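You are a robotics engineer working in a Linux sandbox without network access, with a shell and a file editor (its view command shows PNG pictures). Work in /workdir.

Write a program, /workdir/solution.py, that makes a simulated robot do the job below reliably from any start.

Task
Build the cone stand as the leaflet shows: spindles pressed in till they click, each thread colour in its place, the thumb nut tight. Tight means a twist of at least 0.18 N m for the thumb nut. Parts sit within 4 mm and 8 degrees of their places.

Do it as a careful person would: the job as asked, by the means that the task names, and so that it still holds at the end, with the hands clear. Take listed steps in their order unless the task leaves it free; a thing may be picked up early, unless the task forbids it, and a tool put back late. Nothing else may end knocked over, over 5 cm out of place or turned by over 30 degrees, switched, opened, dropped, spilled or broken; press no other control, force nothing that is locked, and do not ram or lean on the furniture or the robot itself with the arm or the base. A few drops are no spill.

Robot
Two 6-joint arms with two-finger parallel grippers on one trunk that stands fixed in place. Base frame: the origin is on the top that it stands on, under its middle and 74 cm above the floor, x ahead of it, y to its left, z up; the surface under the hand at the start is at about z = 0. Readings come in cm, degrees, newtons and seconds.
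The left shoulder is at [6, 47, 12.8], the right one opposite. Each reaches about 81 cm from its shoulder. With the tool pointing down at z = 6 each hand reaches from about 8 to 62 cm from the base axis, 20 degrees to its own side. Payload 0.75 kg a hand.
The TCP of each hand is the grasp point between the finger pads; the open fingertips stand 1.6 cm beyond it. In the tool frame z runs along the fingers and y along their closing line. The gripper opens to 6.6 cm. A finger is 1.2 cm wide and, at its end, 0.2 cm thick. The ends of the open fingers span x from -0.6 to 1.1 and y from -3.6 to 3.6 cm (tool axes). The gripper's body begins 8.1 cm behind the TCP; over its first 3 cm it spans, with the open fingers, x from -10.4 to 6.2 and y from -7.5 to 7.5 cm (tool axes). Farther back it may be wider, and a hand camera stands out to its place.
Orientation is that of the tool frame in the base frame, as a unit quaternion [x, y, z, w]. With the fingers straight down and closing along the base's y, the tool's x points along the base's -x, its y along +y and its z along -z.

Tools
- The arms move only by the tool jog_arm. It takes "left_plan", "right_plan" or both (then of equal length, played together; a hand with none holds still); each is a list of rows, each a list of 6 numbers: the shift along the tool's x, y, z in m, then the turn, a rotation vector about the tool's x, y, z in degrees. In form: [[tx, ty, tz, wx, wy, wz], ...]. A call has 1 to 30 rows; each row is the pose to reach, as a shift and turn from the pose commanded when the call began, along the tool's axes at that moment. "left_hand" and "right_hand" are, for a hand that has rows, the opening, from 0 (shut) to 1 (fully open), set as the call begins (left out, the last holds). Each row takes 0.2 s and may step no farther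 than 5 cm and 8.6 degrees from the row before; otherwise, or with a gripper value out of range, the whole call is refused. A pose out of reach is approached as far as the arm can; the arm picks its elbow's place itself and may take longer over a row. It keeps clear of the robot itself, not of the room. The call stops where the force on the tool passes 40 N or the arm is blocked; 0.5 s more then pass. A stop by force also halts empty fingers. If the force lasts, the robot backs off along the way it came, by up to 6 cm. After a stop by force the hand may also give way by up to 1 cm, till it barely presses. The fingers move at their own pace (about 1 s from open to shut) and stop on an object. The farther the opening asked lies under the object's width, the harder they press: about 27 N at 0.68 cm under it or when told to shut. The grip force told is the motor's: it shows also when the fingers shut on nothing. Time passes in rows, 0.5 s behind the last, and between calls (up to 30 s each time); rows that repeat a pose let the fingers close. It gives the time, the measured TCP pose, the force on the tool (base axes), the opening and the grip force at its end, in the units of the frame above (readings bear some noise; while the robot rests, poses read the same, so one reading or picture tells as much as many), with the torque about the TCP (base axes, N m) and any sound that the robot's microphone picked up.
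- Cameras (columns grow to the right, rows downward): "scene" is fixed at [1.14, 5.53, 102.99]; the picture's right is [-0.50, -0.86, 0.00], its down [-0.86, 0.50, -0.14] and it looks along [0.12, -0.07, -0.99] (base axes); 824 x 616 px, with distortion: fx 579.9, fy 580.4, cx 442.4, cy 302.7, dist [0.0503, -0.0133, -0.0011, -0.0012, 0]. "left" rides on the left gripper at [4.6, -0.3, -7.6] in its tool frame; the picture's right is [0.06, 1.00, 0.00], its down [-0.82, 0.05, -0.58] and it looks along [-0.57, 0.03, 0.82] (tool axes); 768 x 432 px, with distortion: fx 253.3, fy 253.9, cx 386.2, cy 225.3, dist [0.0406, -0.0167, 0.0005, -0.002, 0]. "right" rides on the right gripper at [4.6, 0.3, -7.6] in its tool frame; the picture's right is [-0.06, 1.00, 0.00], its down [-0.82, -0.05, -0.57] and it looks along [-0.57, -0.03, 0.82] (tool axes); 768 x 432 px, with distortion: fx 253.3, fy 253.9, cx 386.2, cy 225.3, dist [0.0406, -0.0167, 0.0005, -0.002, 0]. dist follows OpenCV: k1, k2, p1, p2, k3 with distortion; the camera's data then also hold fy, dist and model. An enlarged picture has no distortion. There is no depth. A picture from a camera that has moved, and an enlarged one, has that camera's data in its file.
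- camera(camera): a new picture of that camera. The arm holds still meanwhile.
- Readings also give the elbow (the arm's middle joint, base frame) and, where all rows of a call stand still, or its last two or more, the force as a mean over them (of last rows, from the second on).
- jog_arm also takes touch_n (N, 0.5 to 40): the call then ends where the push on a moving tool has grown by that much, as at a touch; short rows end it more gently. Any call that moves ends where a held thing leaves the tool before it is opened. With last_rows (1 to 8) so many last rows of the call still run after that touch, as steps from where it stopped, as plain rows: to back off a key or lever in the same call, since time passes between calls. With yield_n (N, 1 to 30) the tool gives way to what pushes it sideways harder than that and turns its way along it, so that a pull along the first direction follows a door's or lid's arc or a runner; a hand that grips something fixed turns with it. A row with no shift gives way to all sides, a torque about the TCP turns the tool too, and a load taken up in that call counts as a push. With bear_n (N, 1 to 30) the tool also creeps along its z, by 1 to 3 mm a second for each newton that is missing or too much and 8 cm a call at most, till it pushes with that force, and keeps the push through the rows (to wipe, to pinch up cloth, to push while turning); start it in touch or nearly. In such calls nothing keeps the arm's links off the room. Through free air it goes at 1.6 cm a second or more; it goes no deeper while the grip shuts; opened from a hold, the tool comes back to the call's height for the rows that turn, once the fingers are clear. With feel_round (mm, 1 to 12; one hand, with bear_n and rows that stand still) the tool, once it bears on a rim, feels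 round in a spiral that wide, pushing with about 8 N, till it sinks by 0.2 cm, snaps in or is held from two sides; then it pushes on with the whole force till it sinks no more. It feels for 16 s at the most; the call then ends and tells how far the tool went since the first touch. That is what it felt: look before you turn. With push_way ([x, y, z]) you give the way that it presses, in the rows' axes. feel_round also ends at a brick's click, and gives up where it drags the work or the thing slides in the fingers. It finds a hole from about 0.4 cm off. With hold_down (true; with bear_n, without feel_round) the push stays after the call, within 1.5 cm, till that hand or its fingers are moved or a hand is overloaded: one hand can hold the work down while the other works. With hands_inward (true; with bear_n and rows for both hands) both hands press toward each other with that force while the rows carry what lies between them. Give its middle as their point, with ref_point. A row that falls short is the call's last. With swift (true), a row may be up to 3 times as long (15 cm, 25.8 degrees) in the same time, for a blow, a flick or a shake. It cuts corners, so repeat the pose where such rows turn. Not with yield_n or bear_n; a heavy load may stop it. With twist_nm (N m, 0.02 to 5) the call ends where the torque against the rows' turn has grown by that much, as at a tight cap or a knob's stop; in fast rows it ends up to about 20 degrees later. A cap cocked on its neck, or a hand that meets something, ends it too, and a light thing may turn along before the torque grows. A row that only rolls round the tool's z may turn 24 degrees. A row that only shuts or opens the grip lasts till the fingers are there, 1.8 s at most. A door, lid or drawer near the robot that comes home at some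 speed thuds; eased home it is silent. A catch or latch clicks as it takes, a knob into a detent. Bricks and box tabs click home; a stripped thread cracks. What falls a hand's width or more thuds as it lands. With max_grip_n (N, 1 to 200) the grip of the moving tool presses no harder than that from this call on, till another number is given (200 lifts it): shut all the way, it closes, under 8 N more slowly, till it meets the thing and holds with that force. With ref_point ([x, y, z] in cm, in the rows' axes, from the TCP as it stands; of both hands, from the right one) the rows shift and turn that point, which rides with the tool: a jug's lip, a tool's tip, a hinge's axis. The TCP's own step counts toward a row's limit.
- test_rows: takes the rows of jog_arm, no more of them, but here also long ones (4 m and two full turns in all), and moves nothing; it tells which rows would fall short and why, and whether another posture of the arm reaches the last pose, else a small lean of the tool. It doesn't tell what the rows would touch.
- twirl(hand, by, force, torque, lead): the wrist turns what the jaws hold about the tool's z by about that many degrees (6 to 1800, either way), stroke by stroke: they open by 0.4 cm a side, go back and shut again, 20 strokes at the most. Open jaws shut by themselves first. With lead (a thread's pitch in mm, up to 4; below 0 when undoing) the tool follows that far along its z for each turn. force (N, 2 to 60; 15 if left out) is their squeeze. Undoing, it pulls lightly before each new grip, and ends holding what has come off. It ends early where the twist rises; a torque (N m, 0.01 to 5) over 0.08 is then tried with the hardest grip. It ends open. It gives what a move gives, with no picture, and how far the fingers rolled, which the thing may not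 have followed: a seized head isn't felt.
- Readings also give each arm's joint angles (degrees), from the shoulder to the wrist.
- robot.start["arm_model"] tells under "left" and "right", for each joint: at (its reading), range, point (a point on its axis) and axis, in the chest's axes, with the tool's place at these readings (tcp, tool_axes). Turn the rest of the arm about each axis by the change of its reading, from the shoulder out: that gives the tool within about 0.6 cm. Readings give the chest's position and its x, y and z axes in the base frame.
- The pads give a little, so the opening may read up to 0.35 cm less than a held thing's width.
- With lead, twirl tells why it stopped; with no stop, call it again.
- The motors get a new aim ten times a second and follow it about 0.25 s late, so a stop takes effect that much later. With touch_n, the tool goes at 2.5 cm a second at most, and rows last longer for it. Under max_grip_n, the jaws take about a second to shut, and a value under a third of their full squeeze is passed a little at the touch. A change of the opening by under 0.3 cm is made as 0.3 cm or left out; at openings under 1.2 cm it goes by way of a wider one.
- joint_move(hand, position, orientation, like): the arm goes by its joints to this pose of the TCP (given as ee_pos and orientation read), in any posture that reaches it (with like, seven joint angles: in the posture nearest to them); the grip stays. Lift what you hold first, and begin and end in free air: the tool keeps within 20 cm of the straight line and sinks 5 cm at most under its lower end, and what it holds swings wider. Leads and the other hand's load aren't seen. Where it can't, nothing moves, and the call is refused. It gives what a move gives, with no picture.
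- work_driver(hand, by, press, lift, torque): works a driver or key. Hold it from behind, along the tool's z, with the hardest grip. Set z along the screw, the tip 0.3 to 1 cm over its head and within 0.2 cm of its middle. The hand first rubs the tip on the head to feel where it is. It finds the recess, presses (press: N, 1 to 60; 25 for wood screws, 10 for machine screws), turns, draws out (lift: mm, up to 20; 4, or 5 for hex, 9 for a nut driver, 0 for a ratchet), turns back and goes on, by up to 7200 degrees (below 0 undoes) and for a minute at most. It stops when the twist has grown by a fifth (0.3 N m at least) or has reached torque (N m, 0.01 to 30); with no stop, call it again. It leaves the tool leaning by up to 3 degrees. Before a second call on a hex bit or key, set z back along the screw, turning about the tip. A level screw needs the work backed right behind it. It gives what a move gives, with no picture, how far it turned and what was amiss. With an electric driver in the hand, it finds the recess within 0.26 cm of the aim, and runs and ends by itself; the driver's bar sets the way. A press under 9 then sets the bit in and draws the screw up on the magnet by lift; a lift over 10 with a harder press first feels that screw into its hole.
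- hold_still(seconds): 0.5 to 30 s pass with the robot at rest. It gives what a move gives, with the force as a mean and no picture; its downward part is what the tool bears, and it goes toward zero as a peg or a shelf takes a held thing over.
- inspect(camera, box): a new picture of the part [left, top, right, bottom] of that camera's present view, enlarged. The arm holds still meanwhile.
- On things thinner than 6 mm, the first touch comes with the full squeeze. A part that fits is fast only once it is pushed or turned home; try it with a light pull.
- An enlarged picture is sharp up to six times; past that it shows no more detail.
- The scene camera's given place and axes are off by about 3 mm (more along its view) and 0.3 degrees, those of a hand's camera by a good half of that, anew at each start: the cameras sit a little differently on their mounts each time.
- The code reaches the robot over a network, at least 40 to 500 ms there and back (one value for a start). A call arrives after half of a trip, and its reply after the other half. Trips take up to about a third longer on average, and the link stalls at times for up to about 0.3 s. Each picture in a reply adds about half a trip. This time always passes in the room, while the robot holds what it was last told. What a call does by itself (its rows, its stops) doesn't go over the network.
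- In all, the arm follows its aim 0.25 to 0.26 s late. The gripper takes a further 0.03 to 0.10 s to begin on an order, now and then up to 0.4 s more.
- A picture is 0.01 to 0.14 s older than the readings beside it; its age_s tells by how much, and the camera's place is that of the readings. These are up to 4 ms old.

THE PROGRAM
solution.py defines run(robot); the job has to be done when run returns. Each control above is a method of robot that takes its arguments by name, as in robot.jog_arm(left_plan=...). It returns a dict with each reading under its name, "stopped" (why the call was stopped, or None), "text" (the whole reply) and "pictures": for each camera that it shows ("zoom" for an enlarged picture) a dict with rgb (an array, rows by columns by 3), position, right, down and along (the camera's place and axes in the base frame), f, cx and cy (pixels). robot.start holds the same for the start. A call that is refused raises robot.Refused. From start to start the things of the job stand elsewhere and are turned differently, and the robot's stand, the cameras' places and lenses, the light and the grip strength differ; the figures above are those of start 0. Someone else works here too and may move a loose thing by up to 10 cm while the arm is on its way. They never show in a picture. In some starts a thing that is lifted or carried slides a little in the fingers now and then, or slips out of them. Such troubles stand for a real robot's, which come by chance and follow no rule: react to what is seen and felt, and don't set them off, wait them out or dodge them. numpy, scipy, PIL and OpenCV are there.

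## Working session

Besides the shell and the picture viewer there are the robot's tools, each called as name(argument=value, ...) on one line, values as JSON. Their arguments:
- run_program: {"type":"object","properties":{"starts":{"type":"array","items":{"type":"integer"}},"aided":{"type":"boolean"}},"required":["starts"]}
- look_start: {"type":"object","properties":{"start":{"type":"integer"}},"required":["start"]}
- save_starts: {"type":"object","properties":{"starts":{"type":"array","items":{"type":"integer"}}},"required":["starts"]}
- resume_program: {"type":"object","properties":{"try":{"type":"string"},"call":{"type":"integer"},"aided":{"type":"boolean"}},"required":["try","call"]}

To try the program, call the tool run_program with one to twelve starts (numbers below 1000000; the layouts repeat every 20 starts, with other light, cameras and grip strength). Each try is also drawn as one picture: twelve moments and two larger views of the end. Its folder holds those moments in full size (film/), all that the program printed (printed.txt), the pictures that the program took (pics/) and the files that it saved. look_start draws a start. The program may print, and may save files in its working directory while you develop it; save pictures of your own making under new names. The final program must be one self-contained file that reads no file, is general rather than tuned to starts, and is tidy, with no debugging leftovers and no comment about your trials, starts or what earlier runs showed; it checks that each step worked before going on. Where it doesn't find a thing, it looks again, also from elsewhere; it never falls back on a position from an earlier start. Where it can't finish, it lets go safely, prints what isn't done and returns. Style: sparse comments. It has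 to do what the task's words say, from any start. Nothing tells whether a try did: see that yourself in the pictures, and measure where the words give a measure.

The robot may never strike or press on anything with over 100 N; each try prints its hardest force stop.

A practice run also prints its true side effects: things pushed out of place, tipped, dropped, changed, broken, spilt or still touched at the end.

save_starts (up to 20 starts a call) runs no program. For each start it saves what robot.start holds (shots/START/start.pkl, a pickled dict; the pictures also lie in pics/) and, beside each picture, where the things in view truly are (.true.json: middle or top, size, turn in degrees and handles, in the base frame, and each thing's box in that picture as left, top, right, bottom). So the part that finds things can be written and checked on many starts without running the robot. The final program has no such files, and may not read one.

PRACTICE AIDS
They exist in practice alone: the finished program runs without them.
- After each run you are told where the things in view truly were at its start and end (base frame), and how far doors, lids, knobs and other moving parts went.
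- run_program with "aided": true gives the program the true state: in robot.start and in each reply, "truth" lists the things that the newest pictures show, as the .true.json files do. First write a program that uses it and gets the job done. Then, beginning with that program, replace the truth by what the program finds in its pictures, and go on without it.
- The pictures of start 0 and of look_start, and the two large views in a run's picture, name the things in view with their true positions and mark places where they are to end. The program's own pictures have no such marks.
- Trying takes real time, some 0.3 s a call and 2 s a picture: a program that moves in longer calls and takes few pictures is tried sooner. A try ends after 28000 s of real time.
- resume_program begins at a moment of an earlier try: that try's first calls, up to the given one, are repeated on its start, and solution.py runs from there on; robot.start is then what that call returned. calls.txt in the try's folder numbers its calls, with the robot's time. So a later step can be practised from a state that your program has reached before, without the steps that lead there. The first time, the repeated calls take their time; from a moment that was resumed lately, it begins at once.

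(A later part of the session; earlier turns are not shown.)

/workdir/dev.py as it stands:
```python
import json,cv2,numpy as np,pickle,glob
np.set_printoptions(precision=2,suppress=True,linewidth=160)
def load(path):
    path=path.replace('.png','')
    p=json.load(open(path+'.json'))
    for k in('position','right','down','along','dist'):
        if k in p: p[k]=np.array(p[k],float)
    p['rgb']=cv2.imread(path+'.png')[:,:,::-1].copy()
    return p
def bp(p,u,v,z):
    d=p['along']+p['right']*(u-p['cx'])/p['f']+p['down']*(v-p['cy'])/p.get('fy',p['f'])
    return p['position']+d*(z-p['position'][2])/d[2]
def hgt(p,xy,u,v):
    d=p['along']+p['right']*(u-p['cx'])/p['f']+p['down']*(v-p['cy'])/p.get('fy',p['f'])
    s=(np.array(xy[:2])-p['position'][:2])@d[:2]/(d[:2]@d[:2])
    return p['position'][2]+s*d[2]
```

```bash
cd /workdir; ls; wc -l src/*.py *.py; cat build.py lib.py; cat src/a_geo.py src/b_kinds.py
```

```text
build.py
dev.py
lib.py
m_data.py
m_exp.py
m_probe.py
mont.py
old
pics
runs
shots
solution.py
src
start0
t1.py
t2.py
t3.py
t4.py
t5.py
t6.py
view
   139 src/a_geo.py
   132 src/b_kinds.py
   170 src/c_view.py
   191 src/d_arm.py
    64 src/dev.py
   124 src/e_room.py
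    78 src/f_cal.py
    90 src/g_find.py
   169 src/h_pick.py
   120 src/i_fit.py
    31 src/j_job.py
    10 build.py
    16 dev.py
    12 lib.py
    57 m_data.py
    26 m_exp.py
    24 m_probe.py
    14 mont.py
  1336 solution.py
    16 t1.py
    31 t2.py
    16 t3.py
    10 t4.py
    21 t5.py
    31 t6.py
  2928 total
import sys,glob,re
# build.py [final] [main file]
final='final' in sys.argv
main=[a for a in sys.argv[1:] if a!='final']
s=''.join(open(f).read() for f in sorted(glob.glob('src/[a-y]_*.py')))
if final:
    s=''.join(l for l in s.splitlines(True) if '#dev' not in l).rstrip()+'\n'
else:
    s+='\n'+open('src/dev.py').read()+''.join('\n'+open(m).read() for m in main)
open('solution.py','w').write(s); compile(s,'solution.py','exec'); print(len(s.splitlines()),'lines')
import glob,json,pickle,time
from dev import load
for _f in sorted(glob.glob('/workdir/src/[a-y]_*.py'))+['/workdir/src/dev.py']: exec(compile(open(_f).read(),_f,'exec'))
np.set_printoptions(precision=2,suppress=True,linewidth=170)
def truth(i):
    tr=json.load(open(f'shots/{i}/pics/000_scene.true.json')); return tr if isinstance(tr,list) else tr['things']
def records(p):
    o=[]
    with open(p,'rb') as f:
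        while True:
            try: o.append(pickle.load(f))
            except EOFError: return o
"""Builds the cone thread stand. Lengths are in cm, angles in degrees, poses are 4x4 matrices."""
from functools import lru_cache
from itertools import product

import cv2
import numpy as np
from scipy.optimize import least_squares
from scipy.spatial import ConvexHull
from scipy.spatial.transform import Rotation

UP = np.array([0.0, 0.0, 1.0])
norm = np.linalg.norm


class Trouble(Exception):
    """A step did not work and may be tried again."""


class Lost(Trouble):
    """A thing is not where it was."""

    def __init__(self, thing):
        super().__init__('the %s is not where it was' % thing.name)
        self.thing = thing


# ---------------------------------------------------------------- geometry

def unit(v):
    return np.asarray(v, float) / (norm(v, axis=-1, keepdims=True) + 1e-12)


def turn(vector):
    return Rotation.from_rotvec(vector, degrees=True).as_matrix()


def angles(R):
    return Rotation.from_matrix(R[:3, :3]).as_rotvec(degrees=True)


def pose(place=(0, 0, 0), R=None):
    T = np.eye(4)
    T[:3, 3] = place
    if R is not None:
        T[:3, :3] = R[:3, :3]
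    return T


def spin(angle, axis=2):
    c, s = np.cos(np.radians(angle)), np.sin(np.radians(angle))
    i, j = (axis + 1) % 3, (axis + 2) % 3
    T = np.eye(4)
    T[i, i], T[i, j], T[j, i], T[j, j] = c, -s, s, c
    return T


def inv(T):
    return pose(-T[:3, :3].T @ T[:3, 3], T[:3, :3].T)


def put(T, points):
    return np.asarray(points, float) @ T[:3, :3].T + T[:3, 3]


def nudge(d):
    return pose(d[:3], turn(d[3:]))


def raised(T, height):
    return pose(height * UP) @ T


def about(centre, T):
    return pose(centre) @ T @ pose(-np.asarray(centre))


def between(A, B, share):
    return pose(A[:3, 3] + share * (B[:3, 3] - A[:3, 3]), turn(share * angles(B @ inv(A))) @ A[:3, :3])


def angle_of(a, b):
    return np.degrees(np.arccos(np.clip(unit(a) @ unit(b), -1, 1)))


def heading_of(v):
    return np.degrees(np.arctan2(v[1], v[0]))


def lean(heading, tilt):
    """Tool axes that point down and lean toward the heading, with the jaws closing level."""
    return spin(heading) @ spin(180 - tilt, 1)


def box(xs, ys, zs):
    return np.array(list(product(xs, ys, zs)), float)


def lathe(*profile, sides=16):
    a = np.arange(sides) * 2 * np.pi / sides
    return np.vstack([np.c_[r * np.cos(a), r * np.sin(a), np.full(sides, z)] for z, r in profile])


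class Solid:
    """A union of convex pieces."""

    def __init__(self, pieces, spacing=0.6):
        hulls = [ConvexHull(piece) for piece in pieces]
        planes = [np.unique(hull.equations.round(4), axis=0) for hull in hulls]
        self.planes = np.array([np.resize(p, (max(map(len, planes)), 4)) for p in planes])
        self.corners = np.vstack(pieces)
        self.low, self.high = self.corners.min(0), self.corners.max(0)
        self.middle = (self.low + self.high) / 2
        points = [self.corners]
        for a, b, c in np.vstack([hull.points[hull.simplices] for hull in hulls]):
            n = int(max(norm(b - a), norm(c - a), norm(c - b)) / spacing) + 1
            i, j = np.triu_indices(n + 1)
            points.append(a + np.outer(i / n, b - a) + np.outer(1 - j / n, c - a))
        points = np.vstack(points)
        self.cloud = points[np.unique((points / spacing).round(), axis=0, return_index=True)[1]]

    def heights(self, points):
        flat = self.planes.reshape(-1, 4)
        return (points @ flat[:, :3].T + flat[:, 3]).reshape(-1, *self.planes.shape[:2])

    def distance(self, T, points, margins=0.0):
        """The least distance of the points from the solid at T, up to 3 cm."""
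        points = (points - T[:3, 3]) @ T[:3, :3]
        points = points[((points > self.low - 4) & (points < self.high + 4)).all(1)]
        return np.min(self.heights(points).max(2) - margins, initial=3.0)

    def hides(self, points, eye, grown=0.0):
        """Whether the solid lies between each point and the eye."""
        a, b = self.heights(points) - grown, self.heights(eye[None]) - grown
        crossing = a / np.where(a == b, 1e-9, a - b)
        enters = np.where(a > 0, np.where(b > 0, 2, crossing), 0).max(2)
        leaves = np.where((b > 0) & (a <= 0), crossing, 1).min(2)
        return ((enters < leaves) & (b > 0).any(2)).any(1)


# ---------------------------------------------------------------- shapes
# An edge sample is a point, its tangent, its outward direction and a sign: 1 if brighter inside, -1 if darker.

def line(a, b, out, sign=0, step=0.5):
    a, b = np.array(a, float), np.array(b, float)
    n = max(2, int(norm(b - a) / step))
    return np.hstack([a + (b - a) * (np.arange(n)[:, None] + 0.5) / n, np.tile(np.r_[unit(b - a), out, sign], (n, 1))])


def ring(centre, radius, sign=0):
    n = int(14 + 10 * radius)
    out = lathe((0, 1), sides=n)
    return np.c_[centre + radius * out, np.cross(UP, out), out, np.full(n, sign)]


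def outline(corners, z, sign=0, step=0.5):
    """The sides of a level polygon, given counter-clockwise."""
    corners = [np.r_[corner, z] for corner in corners]
    return np.vstack([line(a, b, unit(np.cross(b - a, UP)), sign, step)
                      for a, b in zip(corners, corners[1:] + corners[:1])])


def rectangle(x, y, half_x, half_y):
    return [(x + i * half_x, y + j * half_y) for i, j in ((1, -1), (1, 1), (-1, 1), (-1, -1))]


def posts(corners, low, high, step=0.4):
    return np.vstack([line((*c, low), (*c, high), unit(np.r_[c - np.mean(corners, 0), 0]), 0, step) for c in corners])


class Kind:
    """A part's shape. Its origin is the middle of its foot, and z points up as it is built in."""

    def __init__(self, pieces, edges, tone, flanks=(), spins=(0,), spacing=0.6):
        self.solid = Solid(pieces, spacing)
        self.fixed, self.flanks, self.tone = np.vstack(edges), flanks, tone
        self.spins = [spin(a) for a in spins]
        self.round = len(spins) > 4

    def edges(self, eye):
        """The edge samples that are seen from the eye, with the outlines of round flanks."""
        found = [self.fixed]
        for z0, r0, z1, r1, sign in self.flanks:
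            cosine = (r0 - (r0 - r1) / (z1 - z0) * (eye[2] - z0)) / (norm(eye[:2]) + 1e-9)
            for side in (-1, 1) if abs(cosine) < 1 else ():
                out = spin(heading_of(eye) + side * np.degrees(np.arccos(cosine)))[:3, 0]
                found.append(line(r0 * out + z0 * UP, r1 * out + z1 * UP, out, sign, 0.35))
        found = np.vstack(found)
        return found[~self.solid.hides(found[:, :3], eye, -0.02)]


MAT = 0.6
PLATE, SOCKET_TOP = 2.0, 5.4
HOLES = [(-1.7, 7.8), (-1.7, 0.0), (-1.7, -7.8)]
SOCKET = (4.7, 0.0)
SHAFT, TENON, STUD = 20.35, 21.55, 23.1
ANY = range(0, 360, 15)

BASE = Kind([box((-6.5, 6.5), (-12, 12), (0, PLATE)), box((3.33, 6.07), (-1.37, 1.37), (PLATE, SOCKET_TOP))],
            [outline(rectangle(0, 0, 6.5, 12), PLATE, 1, 0.6), outline(rectangle(0, 0, 6.5, 12), 0, 0, 1.2),
             outline(rectangle(*SOCKET, 1.37, 1.37), SOCKET_TOP, 0, 0.35),
             outline(rectangle(*SOCKET, 0.75, 0.75), SOCKET_TOP - 0.2, -1, 0.3),
             posts(rectangle(*SOCKET, 1.37, 1.37), PLATE, SOCKET_TOP)]
            + [ring((*hole, PLATE), 0.55, -1) for hole in HOLES], 'white', spacing=0.9)
SPINDLE = Kind([lathe((0, 0.4), (0.1, 0.5), (8.4, 0.5), (8.5, 0.4))],
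               [ring((0, 0, 8.5), 0.4), ring((0, 0, 0.1), 0.5)], 'steel', [(0.1, 0.5, 8.4, 0.5, 0)], ANY, 0.4)
PAD = Kind([lathe((0, 2.8), (1, 2.8), sides=24)],
           [ring((0, 0, 1), 2.8), ring((0, 0, 0), 2.8), ring((0, 0, 1), 0.6, -1)], 'white', (), ANY)
HOLDER = Kind([lathe((0, 1.9), (0.3, 1.9), (4.5, 1.2))],
              [ring((0, 0, 0), 1.9, -1), ring((0, 0, 4.5), 1.2), ring((0, 0, 4.5), 0.58)],
              'black', [(0.3, 1.9, 4.5, 1.2, -1)], ANY)
CONES = [Kind([lathe((0, 2.68), (0.7, 2.68), (7.9, 2.1), (8.5, 1.75)), lathe((8.5, 1.25), (9.6, 1.13))],
              [ring((0, 0, 0), 2.68), ring((0, 0, 9.6), 1.13, 1), ring((0, 0, 9.6), 0.9, -1)],
              tone, [(0.7, 2.68, 7.9, 2.1, 0)], ANY) for tone in ('red', 'yellow', 'blue')]
MAST = Kind([box((-0.7, 0.7), (-0.7, 0.7), (0, SHAFT)), box((-0.5, 0.5), (-0.5, 0.5), (SHAFT, TENON)),
             lathe((TENON, 0.35), (STUD, 0.35))],
            [posts(rectangle(0, 0, 0.7, 0.7), 0, SHAFT, 0.7), outline(rectangle(0, 0, 0.7, 0.7), 0, 0, 0.25),
             outline(rectangle(0, 0, 0.7, 0.7), SHAFT, 0, 0.25), posts(rectangle(0, 0, 0.5, 0.5), SHAFT, TENON, 0.3),
             outline(rectangle(0, 0, 0.5, 0.5), TENON, 0, 0.3), ring((0, 0, STUD), 0.3)],
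            'steel', [(TENON, 0.35, STUD, 0.35, 0)], (0, 90, 180, 270), 0.5)
BAR_RIM = [(1.3, -1.3), (1.3, 1.3), (-1.3, 1.3), (-1.3, 0.65), (-5.5, 0.65), (-5.5, 9), (-7.3, 9),
           (-7.3, -9), (-5.5, -9), (-5.5, -0.65), (-1.3, -0.65), (-1.3, -1.3)]
BAR = Kind([box((-1.3, 1.3), (-1.3, 1.3), (0, 1.2)), box((-5.5, -1.3), (-0.65, 0.65), (0, 1.2)),
            box((-7.3, -5.5), (-9, 9), (0, 1.2))],
           [outline(BAR_RIM, 1.2), outline(BAR_RIM, 0, 0, 0.8), outline(rectangle(0, 0, 0.53, 0.53), 1.2, 0, 0.25)], 'teal')
NUT = Kind([lathe((0, 1.3), (1.5, 1.3))], [ring((0, 0, 0), 1.3, -1), ring((0, 0, 1.45), 1.28)],
           'black', [(0, 1.3, 1.5, 1.3, -1)], ANY)
BLOCK = Kind([box((-2.75, 2.75), (-7.3, 7.3), (0, 2.4))],
             [outline(rectangle(0, 0, 2.75, 7.3), 2.4), outline(rectangle(0, 0, 2.75, 7.3), 0)], 'wood', spacing=0.9)
SLOPE = spin(-60, 1)
LEAFLET = Kind([put(SLOPE, box((0, 30), (-21, 21), (-0.4, 0)))],
               [line(put(SLOPE, a), put(SLOPE, b), SLOPE[:3, :3] @ out, 1, 1.0) for a, b, out in (
                   ((0, -21, 0), (0, 21, 0), (-1, 0, 0)), ((0, 21, 0), (30, 21, 0), (0, 1, 0)),
                   ((0, -21, 0), (30, -21, 0), (0, -1, 0)), ((30, -21, 0), (30, 21, 0), (1, 0, 0)))], 'white', spacing=1.2)

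TRUNK = Solid([lathe((0, 4.6), (8, 4.6)), lathe((8, 2.8), (30, 2.8))], 1.2)
ARM_FOOT = Solid([lathe((0, 9), (8, 9)), lathe((8, 6), (16, 6))], 1.5)
FINGER = np.array([(x, y, z) for z, xs, ys in ((1.6, (-0.1, 1.1), (0, 0.25)), (-1, (-1.1, 1.55), (0.15, 1.4)),
                                               (-5.3, (-2.9, 2.9), (0.6, 2.4)), (-7.7, (-2.9, 2.9), (0.6, 2.4)))
                   for x, y in product(xs, ys)])
HAND_MARGINS = np.array([0, 0, 0.6, 0.6, 0.6, 0.6])


@lru_cache(None)
def hand_solid(gap):
    fingers = [(FINGER + (0, gap / 2, 0)) * (1, side, 1) for side in (-1, 1)]
    return Solid(fingers + [box((-3, 3), (-7.5, 7.5), (-11, -7.7)), box((3, 6.3), (-1.6, 1.6), (-12, -7.7)),
                            box((-11.5, -3), (-2.3, 2.3), (-14, -9.4)), box((-3.5, 3.5), (-3.5, 3.5), (-23, -11))], 1.5)


def finger_edges(gap):
    y = gap / 2
    return np.vstack([edge for s in (-1, 1) for edge in (
        line((1.01, s * (y + 0.18), 1.19), (1.51, s * (y + 1.38), -1.41), (1, s, 0), -1, 0.18),
        line((0.81, s * (y - 0.03), 1.69), (-0.09, s * (y - 0.03), 1.69), (0, -s, 0), -1, 0.11),
        line((-0.29, s * (y + 0.03), 1.19), (-2.31, s * (y + 0.58), -4.41), (0, -s, 0), -1, 0.25))])


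class Thing:
    def __init__(self, name, kind, T):
        self.name, self.kind, self.T = name, kind, T
        self.built = False

    @property
    def middle(self):
        return put(self.T, self.kind.solid.middle)

    @property
    def corners(self):
        return put(self.T, self.kind.solid.corners)
```

```bash
cd /workdir; cat src/c_view.py src/d_arm.py
```

```text
# ---------------------------------------------------------------- pictures

class View:
    def __init__(self, picture):
        self.image = cv2.GaussianBlur(picture['rgb'].astype(np.float32), (0, 0), 0.7)
        self.size = np.array(self.image.shape[1::-1])
        axes = np.column_stack([picture['right'], picture['down'], picture['along']])
        self.T = pose(picture['position'], Rotation.from_matrix(axes).as_matrix())
        self.f = np.array([picture['f'], picture.get('fy', picture['f'])])
        self.centre = np.array([picture['cx'], picture['cy']])
        self.distortion = np.array(picture.get('dist', np.zeros(5)), float)
        self.rgb = picture['rgb']  #dev

    def pixels(self, points):
        """Where points of the camera's frame show."""
        depth = np.maximum(points[..., 2], 1e-3)
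        x, y = points[..., 0] / depth, points[..., 1] / depth
        k1, k2, p1, p2 = self.distortion[:4]
        r2 = np.minimum(x * x + y * y, 3.6)
        gain = 1 + r2 * (k1 + k2 * r2)
        return np.stack([x * gain + 2 * p1 * x * y + p2 * (r2 + 2 * x * x),
                         y * gain + 2 * p2 * x * y + p1 * (r2 + 2 * y * y)], -1) * self.f + self.centre

    def project(self, points):
        return self.pixels(put(inv(self.T), points))

    def shows(self, uv):
        return ((uv > 2) & (uv < self.size - 3)).all(-1)

    def sample(self, uv, image=None):
        uv = uv.astype(np.float32)
        return cv2.remap(self.image if image is None else image, uv[..., 0], uv[..., 1], cv2.INTER_LINEAR,
                         borderMode=cv2.BORDER_REPLICATE)

    def tone(self, name):
        """A map in which a part of that colour stands out from its surroundings by about 1."""
        r, g, b = np.moveaxis(np.log(self.image + 8), 2, 0)
        return {'red': lambda: np.clip(r - np.maximum(g, b), 0.2, 0.6) / 0.25,
                'yellow': lambda: np.clip(np.minimum(r, g) - b - np.maximum(r - g - 0.2, 0), 0.1, 1) / 0.25,
                'blue': lambda: np.maximum(b - np.maximum(r, g), -0.1) / 0.2,
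                'teal': lambda: np.maximum(np.minimum(g, b) - r, -0.1) / 0.18,
                'wood': lambda: (r - b) / 0.25,
                'white': lambda: np.minimum(np.minimum(r, g), b) / 0.2,
                'black': lambda: -np.maximum(np.maximum(r, g), b) / 0.7,
                'steel': lambda: g / 0.2}[name]()

    def trace(self, M, edges):
        """Pixels and outward normals of the edges of a body at M in the camera's frame."""
        points = put(M, edges[:, :3])
        uv = self.pixels(points)
        along, out = (self.pixels(points + 0.01 * edges[:, i:i + 3] @ M[:3, :3].T) - uv for i in (3, 6))
        normal = unit(along)[:, ::-1] * (1, -1)
        return uv, normal * np.where((out * normal).sum(1) < 0, -1, 1)[:, None]

    def seek(self, uv, normal, signs, reach):
        """How far along each normal the likeliest edge lies, and how strong it is."""
        steps = np.arange(-reach - 1.5, reach + 1.51, 0.5)
        spots = uv[:, None] + normal[:, None] * steps[:, None]
        across = normal[:, None, ::-1] * (1, -1)
        colours = sum(self.sample(spots + k * across) for k in (-2, -1, 0, 1, 2)) / 5
        change = colours[:, :-4] - colours[:, 4:]
        strength = norm(change, axis=2) / np.sqrt(colours[:, 2:-2].mean(2) + 20) / 1.6
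        strength *= (change.sum(2) * signs[:, None] >= 0) & self.shows(spots[:, 2:-2])
        a, b, c = strength[:, :-2], strength[:, 1:-1], strength[:, 2:]
        peaks = b * ((b >= a) & (b > c))
        steps = steps[3:-3]
        best = ((np.minimum(peaks, 3) ** 0.7 + 0.01 * peaks) * np.exp(-0.5 * (steps / reach) ** 2)).argmax(1)
        at = np.arange(len(uv)), best
        return steps[best] + 0.25 * (a - c)[at] / np.minimum((a - 2 * b + c)[at], -1e-6), peaks[at]


def in_sight(view, points, screens):
    """Which points show in the view past the screens, each a solid with its pose."""
    seen = view.shows(view.project(points))
    for solid, T, grown in screens:
        if seen.any():
            seen[seen] = ~solid.hides(put(inv(T), points[seen]), put(inv(T), view.T[:3, 3]), grown)
    return seen


def edges_in(view, kind, T, screens):
    edges = kind.edges(put(inv(T), view.T[:3, 3]))
    return edges[in_sight(view, put(T, edges[:, :3]), screens)]


def align(links, spreads, reaches):
    """Finds the small pose changes, within their spreads, that lay model edges on the edges in the pictures.

    A link is a view, edge samples and a function from the changes to the body's pose in that camera's frame.
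    Gives the changes and, for each link, which of its samples were matched.
    """
    size = 6 * len(spreads)
    firmness = 1 / np.r_[np.ravel(spreads), np.full(len(links), 0.4)] ** 2
    state = np.zeros(size + len(links))
    owner = np.concatenate([np.full(len(edges), k) for k, (_, edges, _) in enumerate(links)])

    def changes(x):
        return [nudge(d) for d in x[:size].reshape(-1, 6)]

    for reach in reaches:
        now, tried = changes(state), [changes(state + step) for step in 0.01 * np.eye(size, len(state))]
        rows = []
        for k, (view, edges, place) in enumerate(links):
            if len(edges):
                uv, normal = view.trace(place(now), edges)
                span = max(1.5, round(reach * view.f[0] / np.median(put(place(now), edges[:, :3])[:, 2])))
                slopes = np.zeros((len(edges), len(state)))
                for i, other in enumerate(tried):
                    slopes[:, i] = ((view.pixels(put(place(other), edges[:, :3])) - uv) * normal).sum(1) / 0.01
                slopes[:, size + k] = edges[:, 9]
                offset, strength = view.seek(uv + normal * edges[:, 9:] * state[size + k], normal, edges[:, 9], span)
                rows.append(np.c_[slopes, offset, strength, np.full(len(edges), span)])
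        if not rows:
            return changes(state), [np.zeros(0, bool)] * len(links)
        rows = np.vstack(rows)
        slopes, (offset, strength, span) = rows[:, :-3], rows[:, -3:].T
        step = np.zeros(len(state))
        for share in (1, 0.5, 0.3, 0.2):
            scale = np.maximum(share * span, 0.7)
            weight = np.clip((strength - 0.25) / 0.8, 0, 1) / (1 + ((offset - slopes @ step) / scale) ** 2) ** 2
            step = np.linalg.solve(slopes.T @ (slopes * weight[:, None]) + np.diag(firmness),
                                   slopes.T @ (weight * offset) - firmness * state)
        state += step
    matched = (abs(offset - slopes @ step) < np.maximum(0.6 * span, 1)) & (strength > 0.45)
    DEV.overlay(links, changes(state), matched, owner)  #dev
    return changes(state), [matched[owner == k] for k in range(len(links))]


def rim_pairs(view, kind, T, width):
    """Pairs of points just inside and just outside the outline of a part at T."""
    eye = put(inv(T), view.T[:3, 3])
    edges = kind.edges(eye)
    rays = unit(edges[:, :3] - eye)
    out = width * unit(np.cross(rays, edges[:, 3:6]))
    first, second = (kind.solid.hides(edges[:, :3] + side * out + 30 * rays, eye) for side in (-1, 1))
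    out, points = (out * np.where(first, 1, -1)[:, None])[first != second], edges[first != second, :3]
    every = slice(None, None, len(points) // 45 + 1)
    return put(T, (points - out)[every]), put(T, (points + out)[every])


def scan(view, kind, poses, radius, step=0.35):
    """Places within a radius of the poses where the outline of a part shows by its colour: (score, pose), best first."""
    tone = view.tone(kind.tone)
    found = []
    for T in poses:
        cells = max(1, int(min(radius, 0.06 * norm(T[:3, 3] - view.T[:3, 3])) / step))
        grid = step * box(range(-cells, cells + 1), range(-cells, cells + 1), (0,))
        pitch = (2 * cells + 1) * step
        tiles = range(-round(radius / pitch - 0.01), round(radius / pitch - 0.01) + 1)
        peaks = []
        for shift in pitch * box(tiles, tiles, (0,)):
            tile = pose(shift) @ T
            if not view.shows(view.project(put(tile, kind.solid.corners))).any():
                continue
            inner, outer = (view.project(p + grid[:, None]) for p in rim_pairs(view, kind, tile, max(step, 0.3)))
            if inner.shape[1] < 6:
                continue
            contrast = view.sample(inner, tone) - view.sample(outer, tone)
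            contrast = np.tanh(1.3 * np.maximum(abs(contrast) if kind.tone == 'steel' else contrast, -0.3))
            score = np.where(view.shows(inner) & view.shows(outer), contrast, 0.3).mean(1)
            top = cv2.dilate(score.reshape(2 * cells + 1, -1), np.ones((5, 5))).ravel()
            peaks += [(score[k], shift + grid[k]) for k in np.flatnonzero((score >= top) & (score > 0.42))]
        kept = []
        for score, shift in sorted(peaks, key=lambda pair: -pair[0])[:150]:
            if all(norm(shift - other) > 2 for other in kept):
                kept.append(shift)
                found.append((score, pose(shift) @ T))
    return sorted(found, key=lambda pair: -pair[0])


# ---------------------------------------------------------------- arms

UPPER_ARM, ELBOW_BEND, FOREARM, WRIST = 30.6, 11.23, 30.0, 19.97
LOWEST = np.array([-74.5, -100, 20, -165, 14, -170])  # the waist stops short of the robot's own body
HIGHEST = np.array([74.5, 66, 172, 165, 121, 170])
FRICTION = np.array([0.24, 0.48, 0.45, 0.06, 0.08, 0.2])
UNFELT = np.array([0.04, 0.05, 0.06, 0.03, 0.03, 0.2])
WIDEST = 6.6


def wrist_point(u):
    """The wrist's distance from the waist's axis and its height over the shoulder."""
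    a, b = np.radians([u[1] + ELBOW_BEND, u[1] + u[2]])
    return UPPER_ARM * np.sin(a) + FOREARM * np.sin(b), UPPER_ARM * np.cos(a) + FOREARM * np.cos(b)


def fold(out, up):
    """Shoulder and elbow angles that put the wrist there."""
    bend = np.arccos(np.clip((out ** 2 + up ** 2 - UPPER_ARM ** 2 - FOREARM ** 2) / (2 * UPPER_ARM * FOREARM), -1, 1))
    rise = np.arctan2(out, up) - np.arctan2(FOREARM * np.sin(bend), UPPER_ARM + FOREARM * np.cos(bend))
    return np.degrees(rise) - ELBOW_BEND, np.degrees(bend) + ELBOW_BEND


class Arm:
    """Keeps the joint readings u, and a model of where the tool truly is for them."""

    def __init__(self, robot, name):
        self.robot, self.name = robot, name
        self.side = 1 if name == 'left' else -1
        self.shoulder = np.add(robot.start['chest position'], (6, 47 * self.side, 0))
        self.offsets, self.shift, self.fix = np.zeros(6), np.zeros(3), np.eye(4)
        self.slack = np.zeros(6)
        self.held = self.grasp = self.width = None
        self.read(robot.start)
        self.lens = View(robot.start['pictures'][name])
        self.told_mount = inv(self.forward(self.u)) @ self.lens.T
        self.mount = self.told_mount.copy()
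        self.home = np.array([-12 * self.side, -25, 105, 0, 85, 0.0])

    def forward(self, u):
        out, up = wrist_point(u)
        R = spin(u[0]) @ spin(u[1] + u[2], 1) @ spin(u[3]) @ spin(u[4], 1) @ spin(u[5])
        return pose(self.shoulder + put(spin(u[0]), (out, 0, up)) + WRIST * R[:3, 2], R)

    def inverse(self, T):
        wrist = T[:3, 3] - WRIST * T[:3, 2] - self.shoulder
        waist, (shoulder, elbow) = heading_of(wrist), fold(norm(wrist[:2]), wrist[2])
        M = spin(-shoulder - elbow, 1) @ spin(-waist) @ T
        return np.array([waist, shoulder, elbow, heading_of(M[:2, 2]), angle_of(M[:3, 2], UP),
                         heading_of((-M[2, 0], M[2, 1]))])

    def tool_at(self, u):
        return pose(self.shift) @ self.forward(u + self.offsets) @ self.fix

    def joints_for(self, T):
        return self.inverse(pose(-self.shift) @ T @ inv(self.fix)) - self.offsets

    @property
    def tool(self):
        return self.tool_at(self.u)

    def reaches(self, u):
        return (u > LOWEST).all() and (u < HIGHEST).all() and u[2] + self.offsets[2] > ELBOW_BEND + 5

    def strain(self, T):
        """How awkward the posture for T is; infinite out of reach."""
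        u = self.joints_for(T)
        if not self.reaches(u):
            return np.inf
        cramps = np.array([(45 - u[2]) / 15, (35 - u[4]) / 20, (abs(u[0]) - 70) / 6, (u[2] - 160) / 10])
        return (np.maximum(cramps, 0) ** 2).sum() + (u[3] / 90) ** 2 + (u[5] / 120) ** 2

    def bones(self, u):
        """Points along the middle of the upper arm and the forearm."""
        a = np.radians(u[1] + ELBOW_BEND)
        elbow = UPPER_ARM * np.array([np.sin(a), 0, np.cos(a)])
        out, up = wrist_point(u)
        return self.shoulder + put(spin(u[0]), np.r_[np.linspace(elbow / 2, elbow, 4), np.linspace(elbow, (out, 0, up), 9)])

    def read(self, reply):
        self.reply = reply
        self.u = self.inverse(pose(reply[self.name + '_ee_pos'],
                                   Rotation.from_quat(reply[self.name + '_orientation']).as_matrix()))
        self.gap = reply[self.name + '_finger_gap']
        self.force = np.array(reply[self.name + '_contact_force'])
        self.follow()

    def follow(self):
        if self.held:
            self.held.T = self.tool @ inv(self.grasp)

    def aim(self, u, slack):
        """The command that brings the soft joints to rest at u, given the way each last turned."""
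        return self.forward(u + np.array([0, -0.02 * wrist_point(u)[0], -0.58, 0, -0.12, 0]) + FRICTION * slack)

    def rows(self, path):
        back, rest, slack = inv(self.aim(self.u, self.slack)), self.u, self.slack
        rows, slacks = [], []
        for u in path:
            turning = abs(u - rest) > UNFELT
            rest, slack = np.where(turning, u, rest), np.where(turning, np.sign(u - rest), slack)
            change = back @ self.aim(rest, slack)
            rows.append((change[:3, 3] / 100).tolist() + angles(change).tolist())
            slacks.append(slack)
        return rows, slacks

    def play(self, path, gap=None, **options):
        """Runs through the joint readings of the path; says why if it was stopped."""
        if gap is not None:
            options[self.name + '_hand'] = float(np.clip(gap / WIDEST, 0, 1))
        calls = -(-len(path) // 30)
        for part in np.array_split(np.array(path), calls):
            rows, slacks = self.rows(part)
            before = self.u, self.slack  #dev
            self.read(self.robot.jog_arm(**{self.name + '_plan': rows}, **options))
            DEV.keep('moves', (self.name, before, part, slacks[-1], self.u, options, {k: v for k, v in self.reply.items() if k != 'pictures'}))  #dev
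            self.slack = slacks[norm(part - self.u, axis=1).argmin() if self.reply['stopped'] else -1]
            if self.reply['stopped']:
                return self.reply['stopped']

    def paced(self, at, pace):
        """Rows along the joint path at(0..1), about pace cm apart, that ease in and out."""
        shares = np.linspace(0, 1, 41)
        poses = [self.forward(at(s)) for s in shares]
        steps = [max(norm(A[:3, 3] - B[:3, 3]), 0.5 * norm(angles(inv(A) @ B))) + 1e-6 for A, B in zip(poses, poses[1:])]
        count = int(sum(steps) / pace * 1.2) + 2
        eased = np.cumsum(np.minimum(np.minimum(np.arange(count) + 1, (count - np.arange(count)) ** 1.5 / 2), 2.5))
        eased = np.interp(eased / eased[-1] * sum(steps), np.r_[0, np.cumsum(steps)], shares)
        return [at(s) for s in eased]

    def straight(self, T, pace=1.5):
        start = self.tool
        return self.paced(lambda share: self.joints_for(between(start, T, share)), pace)

    def slide(self, T, pace=1.5, **options):
        path = self.straight(T, pace)
        if not all((u > LOWEST - 5).all() and (u < HIGHEST + 4).all() for u in path):
            raise Trouble('a straight move is out of reach')
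        return self.play(path, **options)

    def steered(self, T, point, shift):
        """T turned about the wrist, which has little friction, so that a point of the tool shifts sideways."""
        wrist = put(T, (0, 0, -WRIST))
        lever = put(T, point) - wrist
        shift = shift - UP * (shift @ lever) / lever[2]
        return about(wrist, pose(R=turn(np.degrees(np.cross(lever, shift) / (lever @ lever))))) @ T

    def trim(self, T, point, within=0.07, tries=5):
        """Brings a point of the tool onto its place at T, in height only roughly."""
        for _ in range(tries):
            miss = put(T, point) - put(self.tool, point)
            DEV.note('  trim', miss)  #dev
            if norm(miss[:2]) < within and abs(miss[2]) < 2.5 * within:
                break
            goal = raised(self.tool, miss[2] * (abs(miss[2]) > 2 * within))
            miss = miss * (0.85, 0.85, 0)
            steep = self.tool[2, 2] < -0.6
            goal = self.steered(goal, point, miss) if norm(miss) < 0.3 and steep else pose(miss) @ goal
            self.play([self.joints_for(goal)] * 2)

    def jaws(self, gap, **options):
        self.play([self.u] * 3, gap, **options)

    def screen(self):
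        return hand_solid(round(self.gap, 1)), self.tool, 0.25

    def look(self, points=None):
        """A picture by the hand's camera, enlarged round the points if there are any."""
        self.lens.T = self.tool @ self.mount
        frame = None if points is None else zoom_box(self.lens, points)
        if frame:
            reply = self.robot.inspect(camera=self.name, box=frame)
        else:
            reply = self.robot.camera(camera=self.name)
        DEV.truth = reply.get('truth', [])  #dev
        view = View(reply['pictures']['zoom' if frame else self.name])
        self.u = self.inverse(view.T @ inv(self.told_mount))
        self.follow()
        view.T = self.tool @ self.mount
        return view


def zoom_box(view, points):
    uv = np.clip(view.project(points), 0, view.size)
    half = np.maximum((uv.max(0) - uv.min(0)) / 2, view.size / 9)
    half = view.size * (half / view.size).max()
    if half[0] < 0.42 * view.size[0]:
        centre = np.clip((uv.max(0) + uv.min(0)) / 2, half, view.size - half)
        return [int(v) for v in np.r_[centre - half, centre + half]]
```

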